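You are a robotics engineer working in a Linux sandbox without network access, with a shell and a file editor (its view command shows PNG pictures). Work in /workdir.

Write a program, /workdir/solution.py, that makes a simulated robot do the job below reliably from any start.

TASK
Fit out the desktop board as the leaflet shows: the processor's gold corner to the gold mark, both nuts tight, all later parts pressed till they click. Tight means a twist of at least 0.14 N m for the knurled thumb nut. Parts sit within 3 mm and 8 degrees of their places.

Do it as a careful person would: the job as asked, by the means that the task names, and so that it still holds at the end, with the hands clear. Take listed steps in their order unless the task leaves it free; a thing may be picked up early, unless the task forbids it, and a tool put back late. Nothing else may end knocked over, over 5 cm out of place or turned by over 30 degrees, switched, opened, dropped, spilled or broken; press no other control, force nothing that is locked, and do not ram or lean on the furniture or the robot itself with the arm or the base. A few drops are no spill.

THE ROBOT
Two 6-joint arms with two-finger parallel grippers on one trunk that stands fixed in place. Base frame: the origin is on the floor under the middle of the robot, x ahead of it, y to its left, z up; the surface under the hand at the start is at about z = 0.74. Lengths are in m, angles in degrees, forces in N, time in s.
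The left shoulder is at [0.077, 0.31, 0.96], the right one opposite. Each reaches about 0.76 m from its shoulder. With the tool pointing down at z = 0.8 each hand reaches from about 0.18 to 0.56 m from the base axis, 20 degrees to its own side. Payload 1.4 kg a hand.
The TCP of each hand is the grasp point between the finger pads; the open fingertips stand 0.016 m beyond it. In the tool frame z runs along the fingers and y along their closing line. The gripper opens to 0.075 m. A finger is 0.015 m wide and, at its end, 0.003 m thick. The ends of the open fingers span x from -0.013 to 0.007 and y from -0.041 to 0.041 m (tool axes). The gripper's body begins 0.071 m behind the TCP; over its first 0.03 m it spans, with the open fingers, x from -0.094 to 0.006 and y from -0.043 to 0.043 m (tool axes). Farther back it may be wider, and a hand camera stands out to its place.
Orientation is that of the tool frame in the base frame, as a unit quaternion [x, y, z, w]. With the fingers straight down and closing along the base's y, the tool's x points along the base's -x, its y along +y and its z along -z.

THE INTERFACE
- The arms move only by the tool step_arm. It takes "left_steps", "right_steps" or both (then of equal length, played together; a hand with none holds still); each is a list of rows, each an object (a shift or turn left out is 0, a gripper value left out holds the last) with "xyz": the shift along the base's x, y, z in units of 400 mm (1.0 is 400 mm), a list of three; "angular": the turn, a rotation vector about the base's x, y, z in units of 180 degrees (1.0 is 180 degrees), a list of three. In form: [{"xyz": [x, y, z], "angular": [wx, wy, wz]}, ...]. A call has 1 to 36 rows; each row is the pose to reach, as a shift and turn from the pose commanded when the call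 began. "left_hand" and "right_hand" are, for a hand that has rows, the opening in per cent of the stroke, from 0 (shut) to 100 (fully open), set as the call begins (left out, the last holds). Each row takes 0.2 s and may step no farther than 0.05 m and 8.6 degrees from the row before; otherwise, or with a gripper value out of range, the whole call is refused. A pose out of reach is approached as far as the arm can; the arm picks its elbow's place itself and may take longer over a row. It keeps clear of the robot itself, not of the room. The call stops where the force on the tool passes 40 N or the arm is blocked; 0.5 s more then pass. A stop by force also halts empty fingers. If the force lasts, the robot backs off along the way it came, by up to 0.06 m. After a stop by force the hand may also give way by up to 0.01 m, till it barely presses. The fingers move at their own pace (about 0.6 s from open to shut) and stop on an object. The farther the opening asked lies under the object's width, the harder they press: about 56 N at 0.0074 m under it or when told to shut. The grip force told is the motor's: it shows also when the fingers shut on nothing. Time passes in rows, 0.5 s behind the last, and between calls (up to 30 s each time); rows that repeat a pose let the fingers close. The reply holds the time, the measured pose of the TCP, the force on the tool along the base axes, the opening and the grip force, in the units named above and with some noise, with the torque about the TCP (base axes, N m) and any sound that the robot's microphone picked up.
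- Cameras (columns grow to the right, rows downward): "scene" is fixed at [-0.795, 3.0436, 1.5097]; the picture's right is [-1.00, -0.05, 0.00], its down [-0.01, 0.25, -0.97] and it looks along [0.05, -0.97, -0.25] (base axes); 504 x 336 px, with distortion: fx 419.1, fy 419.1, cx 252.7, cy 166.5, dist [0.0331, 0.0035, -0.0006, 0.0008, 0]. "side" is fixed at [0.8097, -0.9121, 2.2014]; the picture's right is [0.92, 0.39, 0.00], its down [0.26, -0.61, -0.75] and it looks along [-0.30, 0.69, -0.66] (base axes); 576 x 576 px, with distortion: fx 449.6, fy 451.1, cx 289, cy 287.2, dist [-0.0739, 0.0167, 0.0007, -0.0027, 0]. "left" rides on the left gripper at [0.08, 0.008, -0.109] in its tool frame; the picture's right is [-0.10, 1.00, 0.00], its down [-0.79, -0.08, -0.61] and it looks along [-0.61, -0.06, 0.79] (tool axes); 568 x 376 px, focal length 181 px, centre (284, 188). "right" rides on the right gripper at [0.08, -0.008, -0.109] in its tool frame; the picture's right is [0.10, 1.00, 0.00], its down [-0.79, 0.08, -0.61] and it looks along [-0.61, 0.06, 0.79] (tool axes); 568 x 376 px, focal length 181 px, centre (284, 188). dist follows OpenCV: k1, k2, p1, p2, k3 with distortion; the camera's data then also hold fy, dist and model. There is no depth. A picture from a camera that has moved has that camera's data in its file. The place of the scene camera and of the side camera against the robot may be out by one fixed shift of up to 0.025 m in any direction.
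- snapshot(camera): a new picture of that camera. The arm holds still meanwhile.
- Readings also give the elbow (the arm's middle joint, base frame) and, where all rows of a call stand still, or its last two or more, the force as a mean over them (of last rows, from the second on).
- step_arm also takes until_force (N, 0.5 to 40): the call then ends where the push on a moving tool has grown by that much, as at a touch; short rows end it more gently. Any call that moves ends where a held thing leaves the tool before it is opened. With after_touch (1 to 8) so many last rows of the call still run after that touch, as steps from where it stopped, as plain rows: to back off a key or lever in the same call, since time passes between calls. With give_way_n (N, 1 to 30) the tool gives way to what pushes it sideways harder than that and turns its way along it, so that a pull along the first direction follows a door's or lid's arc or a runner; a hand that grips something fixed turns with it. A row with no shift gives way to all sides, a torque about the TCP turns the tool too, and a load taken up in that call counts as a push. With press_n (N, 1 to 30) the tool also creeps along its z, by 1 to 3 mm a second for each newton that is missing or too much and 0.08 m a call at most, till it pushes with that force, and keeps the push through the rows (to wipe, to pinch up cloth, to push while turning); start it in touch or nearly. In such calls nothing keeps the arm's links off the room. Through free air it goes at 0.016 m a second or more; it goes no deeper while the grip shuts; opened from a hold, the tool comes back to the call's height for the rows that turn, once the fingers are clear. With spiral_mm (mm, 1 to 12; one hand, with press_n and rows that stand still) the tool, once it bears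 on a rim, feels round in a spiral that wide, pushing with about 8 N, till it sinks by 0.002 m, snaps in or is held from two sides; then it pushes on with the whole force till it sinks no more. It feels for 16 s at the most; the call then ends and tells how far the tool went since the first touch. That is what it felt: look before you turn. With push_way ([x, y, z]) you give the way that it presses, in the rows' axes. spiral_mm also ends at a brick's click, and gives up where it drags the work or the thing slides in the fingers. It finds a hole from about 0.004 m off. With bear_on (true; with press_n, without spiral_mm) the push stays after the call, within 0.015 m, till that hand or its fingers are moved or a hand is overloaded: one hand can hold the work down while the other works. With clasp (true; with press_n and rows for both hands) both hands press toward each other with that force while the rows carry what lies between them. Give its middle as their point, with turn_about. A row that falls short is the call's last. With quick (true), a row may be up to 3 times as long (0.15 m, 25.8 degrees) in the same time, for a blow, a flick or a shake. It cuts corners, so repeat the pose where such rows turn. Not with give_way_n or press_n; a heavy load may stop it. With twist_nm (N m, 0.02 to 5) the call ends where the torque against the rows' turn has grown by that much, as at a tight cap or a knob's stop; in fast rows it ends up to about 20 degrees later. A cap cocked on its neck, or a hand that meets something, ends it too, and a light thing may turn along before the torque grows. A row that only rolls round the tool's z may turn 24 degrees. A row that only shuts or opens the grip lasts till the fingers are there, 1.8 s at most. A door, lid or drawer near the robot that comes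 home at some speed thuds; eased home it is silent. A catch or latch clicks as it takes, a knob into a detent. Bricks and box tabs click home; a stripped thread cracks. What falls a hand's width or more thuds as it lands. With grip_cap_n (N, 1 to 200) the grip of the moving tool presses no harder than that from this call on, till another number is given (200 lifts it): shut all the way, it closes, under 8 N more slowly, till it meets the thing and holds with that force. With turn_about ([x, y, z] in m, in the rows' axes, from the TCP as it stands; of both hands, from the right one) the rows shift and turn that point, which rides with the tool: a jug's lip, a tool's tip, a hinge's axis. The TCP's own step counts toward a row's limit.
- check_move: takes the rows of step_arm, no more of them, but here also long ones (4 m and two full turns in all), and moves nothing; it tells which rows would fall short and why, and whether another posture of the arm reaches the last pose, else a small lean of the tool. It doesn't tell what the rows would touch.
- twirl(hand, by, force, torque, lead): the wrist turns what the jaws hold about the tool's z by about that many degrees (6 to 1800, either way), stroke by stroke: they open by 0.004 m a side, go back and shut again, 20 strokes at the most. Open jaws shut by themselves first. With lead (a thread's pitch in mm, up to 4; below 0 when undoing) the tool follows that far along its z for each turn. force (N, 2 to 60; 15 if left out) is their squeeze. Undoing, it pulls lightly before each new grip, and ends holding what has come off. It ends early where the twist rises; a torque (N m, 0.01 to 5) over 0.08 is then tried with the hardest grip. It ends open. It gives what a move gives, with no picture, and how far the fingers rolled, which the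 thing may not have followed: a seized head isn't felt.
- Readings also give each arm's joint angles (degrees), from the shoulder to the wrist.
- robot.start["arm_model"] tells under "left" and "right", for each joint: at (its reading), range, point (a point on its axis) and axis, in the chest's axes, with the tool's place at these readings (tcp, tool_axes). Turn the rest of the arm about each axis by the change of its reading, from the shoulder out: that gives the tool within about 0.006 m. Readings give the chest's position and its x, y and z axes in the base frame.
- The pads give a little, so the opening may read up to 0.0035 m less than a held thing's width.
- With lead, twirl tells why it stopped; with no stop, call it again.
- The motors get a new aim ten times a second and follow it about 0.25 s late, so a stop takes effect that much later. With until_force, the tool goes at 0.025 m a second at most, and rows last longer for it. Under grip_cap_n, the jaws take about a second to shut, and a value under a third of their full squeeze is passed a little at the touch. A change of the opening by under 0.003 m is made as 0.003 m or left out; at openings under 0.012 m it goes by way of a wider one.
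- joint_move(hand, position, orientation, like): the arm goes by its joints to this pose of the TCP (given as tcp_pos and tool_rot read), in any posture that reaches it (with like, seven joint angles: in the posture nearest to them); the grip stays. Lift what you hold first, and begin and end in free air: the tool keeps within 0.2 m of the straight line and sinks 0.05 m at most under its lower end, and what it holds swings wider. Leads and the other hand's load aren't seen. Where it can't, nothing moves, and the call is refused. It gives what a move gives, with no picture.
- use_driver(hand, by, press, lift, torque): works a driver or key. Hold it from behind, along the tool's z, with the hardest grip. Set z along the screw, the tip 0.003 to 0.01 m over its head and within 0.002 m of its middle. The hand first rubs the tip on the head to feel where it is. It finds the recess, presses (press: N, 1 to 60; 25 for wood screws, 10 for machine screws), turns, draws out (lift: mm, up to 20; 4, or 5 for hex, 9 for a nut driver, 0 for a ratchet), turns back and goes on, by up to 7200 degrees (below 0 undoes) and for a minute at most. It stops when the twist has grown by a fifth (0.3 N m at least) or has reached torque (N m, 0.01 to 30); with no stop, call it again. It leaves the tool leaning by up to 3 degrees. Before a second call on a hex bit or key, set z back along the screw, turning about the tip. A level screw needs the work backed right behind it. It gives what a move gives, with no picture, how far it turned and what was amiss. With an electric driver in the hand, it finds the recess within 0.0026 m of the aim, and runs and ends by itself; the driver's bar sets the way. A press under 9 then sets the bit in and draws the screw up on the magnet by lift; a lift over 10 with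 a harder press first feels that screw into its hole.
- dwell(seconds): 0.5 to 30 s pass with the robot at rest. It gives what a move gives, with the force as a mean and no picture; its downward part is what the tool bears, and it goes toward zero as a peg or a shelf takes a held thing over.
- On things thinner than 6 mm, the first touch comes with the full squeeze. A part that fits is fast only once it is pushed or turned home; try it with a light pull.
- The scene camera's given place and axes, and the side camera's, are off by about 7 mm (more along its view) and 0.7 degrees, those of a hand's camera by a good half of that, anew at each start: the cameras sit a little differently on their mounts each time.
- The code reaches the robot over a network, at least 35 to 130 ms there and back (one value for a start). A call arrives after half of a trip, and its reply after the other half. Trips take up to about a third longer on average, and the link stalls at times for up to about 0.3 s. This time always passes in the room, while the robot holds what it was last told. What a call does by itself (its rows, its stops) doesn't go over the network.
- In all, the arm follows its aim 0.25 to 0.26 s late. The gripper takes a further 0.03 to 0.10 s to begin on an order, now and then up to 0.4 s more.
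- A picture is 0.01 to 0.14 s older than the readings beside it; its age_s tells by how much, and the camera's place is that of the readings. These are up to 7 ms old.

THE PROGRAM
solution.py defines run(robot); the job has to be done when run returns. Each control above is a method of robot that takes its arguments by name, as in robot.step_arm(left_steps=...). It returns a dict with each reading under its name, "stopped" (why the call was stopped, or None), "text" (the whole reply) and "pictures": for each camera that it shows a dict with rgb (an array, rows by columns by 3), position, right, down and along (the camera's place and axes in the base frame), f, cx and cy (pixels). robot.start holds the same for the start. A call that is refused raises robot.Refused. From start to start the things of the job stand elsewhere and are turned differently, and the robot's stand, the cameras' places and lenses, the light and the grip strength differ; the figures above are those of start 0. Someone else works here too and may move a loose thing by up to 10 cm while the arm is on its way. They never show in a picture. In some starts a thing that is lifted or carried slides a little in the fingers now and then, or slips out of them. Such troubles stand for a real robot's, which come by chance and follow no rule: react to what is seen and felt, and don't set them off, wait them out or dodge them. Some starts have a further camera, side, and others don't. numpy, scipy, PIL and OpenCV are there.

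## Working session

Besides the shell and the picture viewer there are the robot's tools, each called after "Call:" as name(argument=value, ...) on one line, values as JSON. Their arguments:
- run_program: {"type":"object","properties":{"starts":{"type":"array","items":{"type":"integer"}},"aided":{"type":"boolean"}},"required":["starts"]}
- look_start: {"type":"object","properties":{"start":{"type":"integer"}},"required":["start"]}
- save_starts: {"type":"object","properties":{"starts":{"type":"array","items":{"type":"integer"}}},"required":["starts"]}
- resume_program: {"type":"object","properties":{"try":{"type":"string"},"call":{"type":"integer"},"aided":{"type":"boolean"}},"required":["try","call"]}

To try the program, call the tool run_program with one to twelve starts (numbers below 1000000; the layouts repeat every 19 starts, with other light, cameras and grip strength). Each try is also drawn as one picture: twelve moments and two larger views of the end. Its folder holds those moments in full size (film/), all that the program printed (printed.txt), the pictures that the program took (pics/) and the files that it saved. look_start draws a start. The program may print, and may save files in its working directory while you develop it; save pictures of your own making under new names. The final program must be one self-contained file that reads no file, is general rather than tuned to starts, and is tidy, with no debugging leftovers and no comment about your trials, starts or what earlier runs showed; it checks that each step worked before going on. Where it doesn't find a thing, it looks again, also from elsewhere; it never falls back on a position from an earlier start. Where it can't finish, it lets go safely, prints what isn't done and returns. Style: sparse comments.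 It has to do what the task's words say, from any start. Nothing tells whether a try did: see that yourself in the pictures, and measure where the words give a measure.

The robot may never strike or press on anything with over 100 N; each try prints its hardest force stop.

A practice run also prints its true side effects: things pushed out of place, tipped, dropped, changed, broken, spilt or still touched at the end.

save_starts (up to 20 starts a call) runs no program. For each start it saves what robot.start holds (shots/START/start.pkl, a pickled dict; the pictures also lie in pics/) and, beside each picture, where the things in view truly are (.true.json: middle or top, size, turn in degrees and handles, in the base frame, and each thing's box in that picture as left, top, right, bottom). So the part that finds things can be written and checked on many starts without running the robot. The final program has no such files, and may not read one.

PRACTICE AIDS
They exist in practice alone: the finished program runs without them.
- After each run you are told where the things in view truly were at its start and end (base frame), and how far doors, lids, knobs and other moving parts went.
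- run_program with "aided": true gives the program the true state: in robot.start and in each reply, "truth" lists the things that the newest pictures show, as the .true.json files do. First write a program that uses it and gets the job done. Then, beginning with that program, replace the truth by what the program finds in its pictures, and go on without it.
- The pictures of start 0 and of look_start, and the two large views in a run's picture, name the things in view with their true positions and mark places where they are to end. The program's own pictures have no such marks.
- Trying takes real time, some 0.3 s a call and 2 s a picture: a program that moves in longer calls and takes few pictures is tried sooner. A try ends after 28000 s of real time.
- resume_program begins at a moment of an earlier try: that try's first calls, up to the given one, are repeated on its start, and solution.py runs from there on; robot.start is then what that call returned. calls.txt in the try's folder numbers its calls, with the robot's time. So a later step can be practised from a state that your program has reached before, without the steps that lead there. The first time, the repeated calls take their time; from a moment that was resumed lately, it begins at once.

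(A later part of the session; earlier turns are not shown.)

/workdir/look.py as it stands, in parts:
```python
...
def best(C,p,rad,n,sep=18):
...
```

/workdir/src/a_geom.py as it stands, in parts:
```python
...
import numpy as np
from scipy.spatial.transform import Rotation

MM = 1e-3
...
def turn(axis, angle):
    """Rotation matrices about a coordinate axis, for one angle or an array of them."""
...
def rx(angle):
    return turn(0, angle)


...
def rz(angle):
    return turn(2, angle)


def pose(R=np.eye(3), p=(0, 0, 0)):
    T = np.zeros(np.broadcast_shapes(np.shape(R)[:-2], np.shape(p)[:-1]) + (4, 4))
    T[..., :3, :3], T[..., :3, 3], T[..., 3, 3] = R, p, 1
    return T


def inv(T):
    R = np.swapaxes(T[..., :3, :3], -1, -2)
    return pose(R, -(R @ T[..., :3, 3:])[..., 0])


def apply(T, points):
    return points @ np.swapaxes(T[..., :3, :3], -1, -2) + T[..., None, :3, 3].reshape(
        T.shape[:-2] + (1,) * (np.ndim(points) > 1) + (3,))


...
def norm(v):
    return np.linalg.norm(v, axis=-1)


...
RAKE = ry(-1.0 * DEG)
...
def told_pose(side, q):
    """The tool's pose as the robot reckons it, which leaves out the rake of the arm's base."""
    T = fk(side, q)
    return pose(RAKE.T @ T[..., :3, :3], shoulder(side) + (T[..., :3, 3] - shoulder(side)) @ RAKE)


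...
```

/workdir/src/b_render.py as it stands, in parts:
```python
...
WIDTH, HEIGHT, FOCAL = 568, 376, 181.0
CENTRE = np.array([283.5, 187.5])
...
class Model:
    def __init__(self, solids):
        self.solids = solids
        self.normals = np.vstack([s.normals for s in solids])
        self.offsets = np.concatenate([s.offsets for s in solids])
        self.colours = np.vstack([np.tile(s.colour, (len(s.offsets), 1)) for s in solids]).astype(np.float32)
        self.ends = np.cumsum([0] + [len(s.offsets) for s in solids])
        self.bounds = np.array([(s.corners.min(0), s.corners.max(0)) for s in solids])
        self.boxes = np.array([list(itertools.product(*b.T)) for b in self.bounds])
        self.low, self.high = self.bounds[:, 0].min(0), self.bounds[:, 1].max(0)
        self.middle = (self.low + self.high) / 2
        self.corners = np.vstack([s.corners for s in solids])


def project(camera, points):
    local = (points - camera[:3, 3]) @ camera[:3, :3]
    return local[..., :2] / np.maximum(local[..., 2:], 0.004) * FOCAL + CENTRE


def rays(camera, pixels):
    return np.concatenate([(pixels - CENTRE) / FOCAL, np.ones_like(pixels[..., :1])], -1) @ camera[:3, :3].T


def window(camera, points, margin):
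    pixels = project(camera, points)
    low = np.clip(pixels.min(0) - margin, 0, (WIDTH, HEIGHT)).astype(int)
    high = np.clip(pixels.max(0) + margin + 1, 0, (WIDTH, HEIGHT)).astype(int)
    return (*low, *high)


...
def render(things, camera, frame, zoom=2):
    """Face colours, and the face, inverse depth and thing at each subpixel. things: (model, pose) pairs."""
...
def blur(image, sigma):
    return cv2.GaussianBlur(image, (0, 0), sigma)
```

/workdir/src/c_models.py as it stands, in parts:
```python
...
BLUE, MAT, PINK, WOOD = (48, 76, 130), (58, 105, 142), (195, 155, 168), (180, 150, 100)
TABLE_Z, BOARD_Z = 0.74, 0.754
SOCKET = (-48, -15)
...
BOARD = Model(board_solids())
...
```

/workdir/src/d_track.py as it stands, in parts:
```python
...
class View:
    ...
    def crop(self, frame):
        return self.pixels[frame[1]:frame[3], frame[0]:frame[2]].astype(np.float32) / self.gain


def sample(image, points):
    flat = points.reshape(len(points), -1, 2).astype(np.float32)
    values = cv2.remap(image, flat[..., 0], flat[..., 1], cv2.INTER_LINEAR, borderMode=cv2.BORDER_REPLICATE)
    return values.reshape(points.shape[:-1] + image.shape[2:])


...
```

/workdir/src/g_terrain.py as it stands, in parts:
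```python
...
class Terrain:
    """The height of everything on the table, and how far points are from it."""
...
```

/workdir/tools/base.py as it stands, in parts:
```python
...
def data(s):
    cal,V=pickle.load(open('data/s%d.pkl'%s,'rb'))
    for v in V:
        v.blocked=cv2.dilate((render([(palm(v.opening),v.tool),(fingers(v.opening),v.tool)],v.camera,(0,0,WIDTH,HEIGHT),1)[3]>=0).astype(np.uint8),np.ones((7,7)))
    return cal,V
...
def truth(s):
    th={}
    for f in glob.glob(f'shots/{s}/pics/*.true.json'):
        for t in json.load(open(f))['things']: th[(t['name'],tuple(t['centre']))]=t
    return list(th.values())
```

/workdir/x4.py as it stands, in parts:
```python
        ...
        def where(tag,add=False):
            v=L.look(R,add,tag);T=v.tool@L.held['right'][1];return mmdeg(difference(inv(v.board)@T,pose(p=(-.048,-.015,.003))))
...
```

View /workdir/v/a.png

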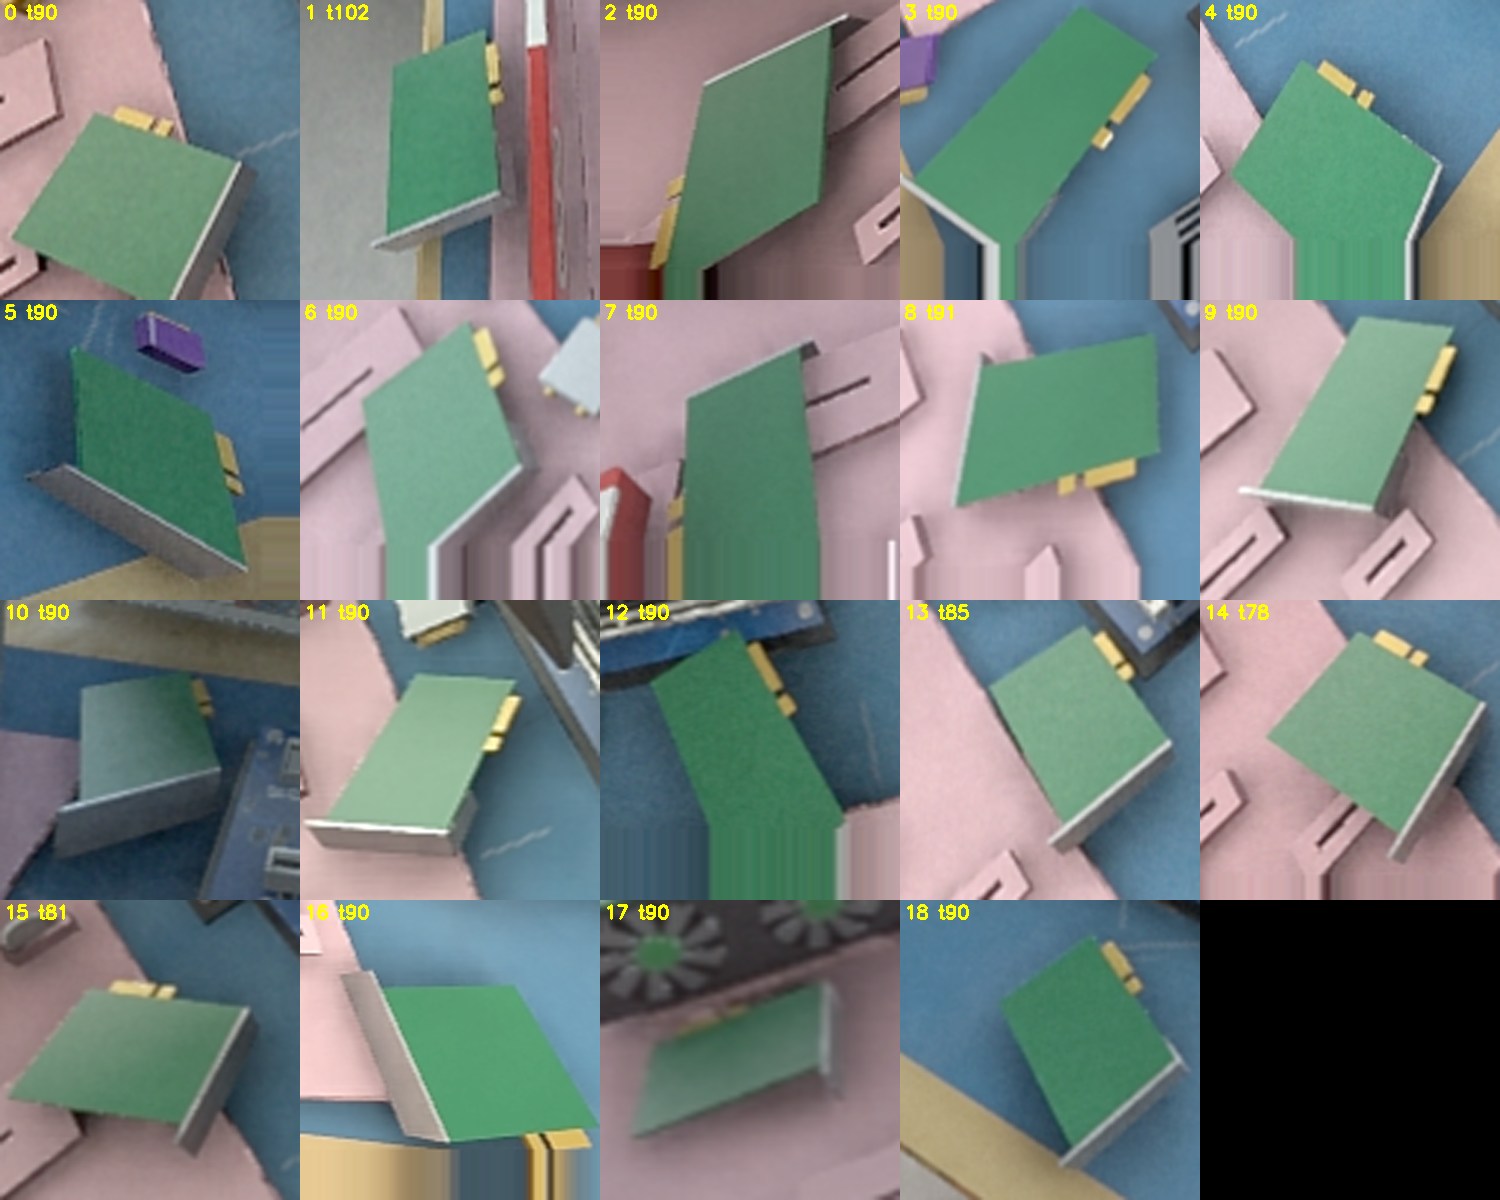

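```bash
cd /workdir
cat > src/h_find.py <<'E'


# ---------------------------------------------------------------- finding things

def tones(rgb):
    """Brightness and two colour differences, all logarithmic."""
    return np.log(np.asarray(rgb, np.float32) + 12) @ np.float32([[1 / 3, 1, 0], [1 / 3, -1, -1], [1 / 3, 0, 1]])


def likeness(seen, colour, light=0.3, gloss=0.25):
    """The log-likelihood of tones for a surface of this colour."""
    tone = tones(colour)
    chroma = norm(tone[1:])
    sd = np.array([light, 0.05 + gloss * chroma, 0.05 + 0.05 * chroma])
    whiten = (rx(np.arctan2(tone[2], tone[1])) / sd).astype(np.float32)
    miss = (seen - tone) @ whiten
    return -0.5 * np.einsum('...i,...i', miss, miss) - np.float32(np.log(sd / (0.3, 0.08, 0.06)).sum())


def outline_mask(camera, bodies, margin=0):
    """The pixels that convex bodies cover, each given by its corners."""
    mask = np.zeros((HEIGHT, WIDTH), np.uint8)
    for corners in bodies:
        if ((corners - camera[:3, 3]) @ camera[:3, 2]).max() > 0.004:
            cv2.fillConvexPoly(mask, cv2.convexHull(np.round(project(camera, corners) * 4).astype(np.int32)), 1, shift=2)
    return cv2.dilate(mask, np.ones((2 * margin + 1,) * 2))


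def bodies_of(things):
    return [apply(T, corners) for model, T in things for corners in model.hulls]


def balance(view, cast):
    """Sets the view's gain so that the mat, the pads and the table have their usual colours."""
    v, u = np.mgrid[2:HEIGHT:5, 2:WIDTH:5].reshape(2, -1)
    sight = rays(view.camera, np.c_[u, v].astype(float))
    ground = view.camera[:3, 3] + sight * ((TABLE_Z - view.camera[2, 3]) / np.minimum(sight[:, 2], -1e-6))[:, None]
    usable = (abs(ground[:, :2] - (0.53, -0.05)) < (0.25, 0.5)).all(1) & (view.blocked[v, u] == 0)
    pixels, gain = view.pixels[v[usable], u[usable]].astype(np.float32), cast
    for gloss in (0.3, 0.2, 0.15) if len(pixels) else ():
        fits = np.array([likeness(tones(pixels / gain), colour, 0.4, gloss) for colour in GROUNDS[:3]])
        ratios = (pixels / GROUNDS[fits.argmax(0)])[fits.max(0) > -3]
        if len(ratios) > 150:
            light = ratios.mean(1, keepdims=True)
            gain = np.median(ratios / light, 0) * np.percentile(light, 60)
    view.gain = np.float32(gain)


class Votes:
    """For the pixels of a window, how much more they look like a colour than like the ground."""

    def __init__(self, view, frame, hidden):
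        self.view, self.frame = view, frame
        self.seen = tones(view.crop(frame))
        self.open = (hidden[frame[1]:frame[3], frame[0]:frame[2]] == 0).astype(np.float32)
        self.grounds = np.array([likeness(self.seen, colour * 0.9, 0.3, 0.17) for colour in GROUNDS])
        self.ground = np.maximum(self.grounds.max(0), -6)

    def of(self, colour):
        return np.clip((likeness(self.seen, np.multiply(colour, 0.85), 0.35) - self.ground) / 3, -1, 1) * self.open


class Skin:
    """Points spread over a model's outside, with the area, direction and colour of each."""

    def __init__(self, model):
        size = model.high - model.low
        pitch = np.sqrt((size * np.roll(size, 1)).sum() / 130)
        frame = (WIDTH // 2 - 16, HEIGHT // 2 - 16, WIDTH // 2 + 16, HEIGHT // 2 + 16)
        pixels = np.stack(np.meshgrid(np.arange(frame[0], frame[2]), np.arange(frame[1], frame[3])), -1).astype(float)
        points, normals, colours = [], [], []
        for R in [np.eye(3), rx(np.pi)] + [turn(axis, s * np.pi / 2) for axis in (0, 1) for s in (1, -1)]:
            camera = pose(R @ rz(0.4), model.middle - R[:, 2] * (pitch * FOCAL + size @ abs(R[:, 2]) / 2))
            _, face, near, _ = render([(model, np.eye(4))], camera, frame, 1)
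            points.append(camera[:3, 3] + rays(camera, pixels[face > 0]) / near[face > 0][:, None])
            normals.append(np.tile(-R[:, 2] * pitch ** 2, (len(points[-1]), 1)))
            colours.append(model.colours[face[face > 0] - 1])
        self.points, self.normals = np.vstack(points), np.vstack(normals)
        self.palette, self.shades = np.unique(np.vstack(colours), axis=0, return_inverse=True)
        self.shades = self.shades.ravel()
        self.main = self.palette[np.bincount(self.shades).argmax()]


class Match:
    """Rates poses of one model near a place by the colours in a few views."""

    def __init__(self, skin, views, place, radius, hidden):
        self.skin, self.sheets = skin, []
        for view in views:
            frame = window(view.camera, place + radius * np.array(list(itertools.product((-1, 1), (-1, 1), (-0.4, 0.6)))), 2)
            if min(frame[2] - frame[0], frame[3] - frame[1]) > 4:
                votes = Votes(view, frame, hidden(view))
                sheets = [blur(votes.of(colour), 0.6) for colour in skin.palette] + [votes.open]
                self.sheets.append((view.camera, frame, np.pad(sheets, ((0, 0), (1, 1), (1, 1))), sharpness(view, place)))

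    def rate(self, poses, scale=1.0):
        """The area that agrees less the area that doesn't, and the whole area in sight."""
        middle = self.skin.points.mean(0)
        points = middle + scale * (self.skin.points - middle)
        score, area, weight = np.zeros(len(poses)), np.zeros(len(poses)), 1e-9
        for camera, frame, sheets, worth in self.sheets:
            M = (inv(camera) @ poses).astype(np.float32)
            local = M[:, :3, :3] @ np.float32(points.T) + M[:, :3, 3:]
            depth = np.maximum(local[:, 2], 0.004)
            u, v = [np.clip(local[:, k] / depth * FOCAL + np.float32(CENTRE[k] - frame[k] + 1.5), 0,
                            sheets.shape[2 - k] - 1).astype(np.int32) for k in (0, 1)]
            eye = apply(inv(M), np.zeros((1, 3)))[:, 0] - middle
            facing = np.maximum(np.float32(eye / norm(eye)[:, None]) @ np.float32(self.skin.normals.T), 0) * scale ** 2
            score += worth * (facing * sheets[self.skin.shades, v, u]).sum(1)
            area += worth * (facing * sheets[-1, v, u]).sum(1)
            weight += worth
        return score / weight, area / weight

    def climb(self, poses, step, angle):
        """Moves each pose over the table to where it rates best."""
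        steps = np.vstack([np.zeros(4), np.eye(4), -np.eye(4)])
        for size in (1, 1, 1, 0.5, 0.5, 0.25):
            tries = pose(rz(steps[:, 3] * angle * size) @ poses[:, None, :3, :3], 0 * X)
            centres = apply(poses, self.skin.points.mean(0, keepdims=True)) + steps[:, :3] * (1, 1, 0) * step * size
            tries[..., :3, 3] = centres - tries[..., :3, :3] @ self.skin.points.mean(0)
            score = self.rate(tries.reshape(-1, 4, 4))[0].reshape(len(poses), -1)
            poses = tries[np.arange(len(poses)), score.argmax(1)]
        return poses, score.max(1)


def sharpness(view, points):
    """Pixels to the square millimetre of ground."""
    sight = points - view.camera[:3, 3]
    depth = sight @ view.camera[:3, 2]
    return np.where(depth > 0.02, np.maximum(-sight[..., 2], 0) * (FOCAL * MM) ** 2 / np.maximum(depth, 0.02) ** 3, 0) * (
        depth / norm(sight)) ** 2


def clearest(views, place, radius, hidden, most):
    """The views that show a place best."""
    probes = place + radius * np.array(list(itertools.product((-0.7, 0, 0.7), (-0.7, 0, 0.7), (0,))))
    worth = np.array([(sharpness(v, probes) * in_sight(v, probes, hidden(v))).mean() for v in views])
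    return [views[k] for k in np.argsort(-worth)[:most] if worth[k] > 0.1 * worth.max()]


def in_sight(view, points, hidden):
    u, v = np.moveaxis(np.round(project(view.camera, points)).astype(int), -1, 0)
    inside = (u > 1) & (u < WIDTH - 2) & (v > 1) & (v < HEIGHT - 2) & ((points - view.camera[:3, 3]) @ view.camera[:3, 2] > 0.01)
    return inside & (hidden[np.where(inside, v, 0), np.where(inside, u, 0)] == 0)


class Chart:
    """Pictures laid flat on a level, for a top view of the table."""

    PITCH, SHAPE = 2 * Terrain.PITCH, (Terrain.SHAPE[0] // 2, Terrain.SHAPE[1] // 2)

    def __init__(self, views, level, hidden):
        cells = np.stack(np.indices(self.SHAPE), -1)
        self.points = np.dstack([Terrain.CORNER + cells * self.PITCH, np.full(self.SHAPE, level)]).astype(np.float32)
        self.views, self.pixels = views, [project(v.camera, self.points).astype(np.float32) for v in views]
        self.worth = [np.float32(sharpness(v, self.points) * in_sight(v, self.points, hidden(v))) for v in views]
        self.seen = np.max(self.worth, 0)

    def blend(self, images, masks=None):
        total, weight = 0, 1e-3
        for k, (image, pixels, worth) in enumerate(zip(images, self.pixels, self.worth)):
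            worth = worth if masks is None else worth * (sample(masks[k], pixels) == 0)
            total, weight = total + worth * sample(image, pixels), weight + worth
        return total / weight


def morph(mask, operation, size):
    return cv2.morphologyEx(mask.astype(np.uint8), operation, np.ones((int(size / Chart.PITCH) | 1,) * 2)) > 0
E
python3 - <<'E'
p='/workdir/src/c_models.py';s=open(p).read()
s=s.replace("TABLE_Z, BOARD_Z","GROUNDS = np.float32([MAT, PINK, WOOD, (58, 108, 84)])\nTABLE_Z, BOARD_Z")
open(p,'w').write(s)
p='/workdir/src/b_render.py';s=open(p).read()
s=s.replace("""        self.corners = np.vstack([s.corners for s in solids])
""","""        self.corners = np.vstack([s.corners for s in solids])
        self.hulls = [s.corners for s in solids if s.hard]
        if len(self.hulls) > 14:
            self.hulls = [self.corners[ConvexHull(self.corners).vertices]]
""")
open(p,'w').write(s)
p='/workdir/src/a_geom.py';s=open(p).read()
s=s.replace("from scipy.spatial.transform","from scipy.spatial import ConvexHull\nfrom scipy.spatial.transform")
open(p,'w').write(s)
E
cat > t45.py <<'E'
exec(open('tools/base.py').read())
out=[]
for s in (1,10,11,16):
    cal,V=data(s);t=time.time()
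    for v in V:
        v.hidden=v.blocked|outline_mask(v.camera,bodies_of([(BOARD,cal.board)]),1);b=v.blocked;v.blocked=v.hidden;balance(v,np.ones(3));v.blocked=b
    print(s,np.array([v.gain/v.gain.mean() for v in V]).T,time.time()-t)
    ch=Chart(V,.744,lambda v:v.hidden);print(time.time()-t)
    W=[Votes(v,(0,0,WIDTH,HEIGHT),v.hidden) for v in V];print(time.time()-t)
    cl=[ch.blend([np.float32((w.grounds.argmax(0)==k)&(w.ground>-4)) for w in W]) for k in range(4)]
    a=sum(c[...,None]*g for c,g in zip(cl,GROUNDS));b=np.dstack([ch.blend([v.crop((0,0,WIDTH,HEIGHT))[...,c].copy() for v in V]) for c in range(3)])
    out.append(np.hstack([a,b])[::-1,::-1])
cv2.imwrite('v/a.png',cv2.resize(np.clip(np.vstack(out),0,255).astype(np.uint8)[...,::-1],None,fx=1.4,fy=1.4))
E
python3 t45.py
```

```text
1 [[1.04 1.05 1.04 1.04 1.06 1.02 1.04 1.05 1.05 1.   1.03 1.01 1.01 1.04 0.99 0.99 0.99 1.01]
 [1.   1.   1.   1.   1.   1.01 1.   1.   1.   1.01 1.   1.01 1.01 1.   1.02 1.01 1.01 1.01]
 [0.96 0.95 0.96 0.96 0.95 0.97 0.96 0.95 0.96 0.99 0.97 0.99 0.98 0.96 1.   1.   0.99 0.99]] 0.042421579360961914
0.3772740364074707
0.632314920425415
10 [[1.02 1.05 1.06 1.02 1.03 1.05 1.01 1.04 1.04 0.92 0.95 0.92 0.93 0.92 0.91 0.92 0.93 0.9 ]
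 [0.98 0.97 0.97 0.98 0.98 0.97 0.99 0.97 0.97 1.   0.99 0.99 1.   1.   1.   1.   1.   0.99]
 [1.   0.98 0.97 1.   0.98 0.97 1.   0.99 0.98 1.08 1.06 1.09 1.07 1.08 1.08 1.08 1.07 1.11]] 0.037207841873168945
0.32617974281311035
0.5849041938781738
11 [[1.07 1.1  1.11 1.07 1.07 1.05 1.05 1.1  1.11 1.07 1.13 1.11 1.1  1.12 1.04 1.05 1.05 1.12]
 [1.   0.99 0.99 1.   1.   1.01 1.01 0.99 0.99 1.02 0.99 1.   1.01 1.   1.03 1.03 1.03 1.  ]
 [0.92 0.91 0.9  0.92 0.93 0.94 0.94 0.91 0.91 0.91 0.88 0.89 0.89 0.89 0.93 0.92 0.93 0.88]] 0.03796720504760742
0.2812786102294922
0.5124597549438477
16 [[1.21 1.21 1.22 1.19 1.18 1.21 1.12 1.2  1.21 1.08 1.13 1.08 1.08 1.14 1.06 1.07 1.07 1.09]
 [0.96 0.95 0.95 0.97 0.96 0.96 0.99 0.96 0.95 1.   0.98 1.   1.   0.98 1.01 1.01 1.01 0.99]
 [0.84 0.84 0.83 0.85 0.85 0.83 0.89 0.84 0.84 0.92 0.89 0.92 0.92 0.88 0.93 0.92 0.92 0.92]] 0.0374453067779541
0.28786611557006836
0.5050239562988281
```

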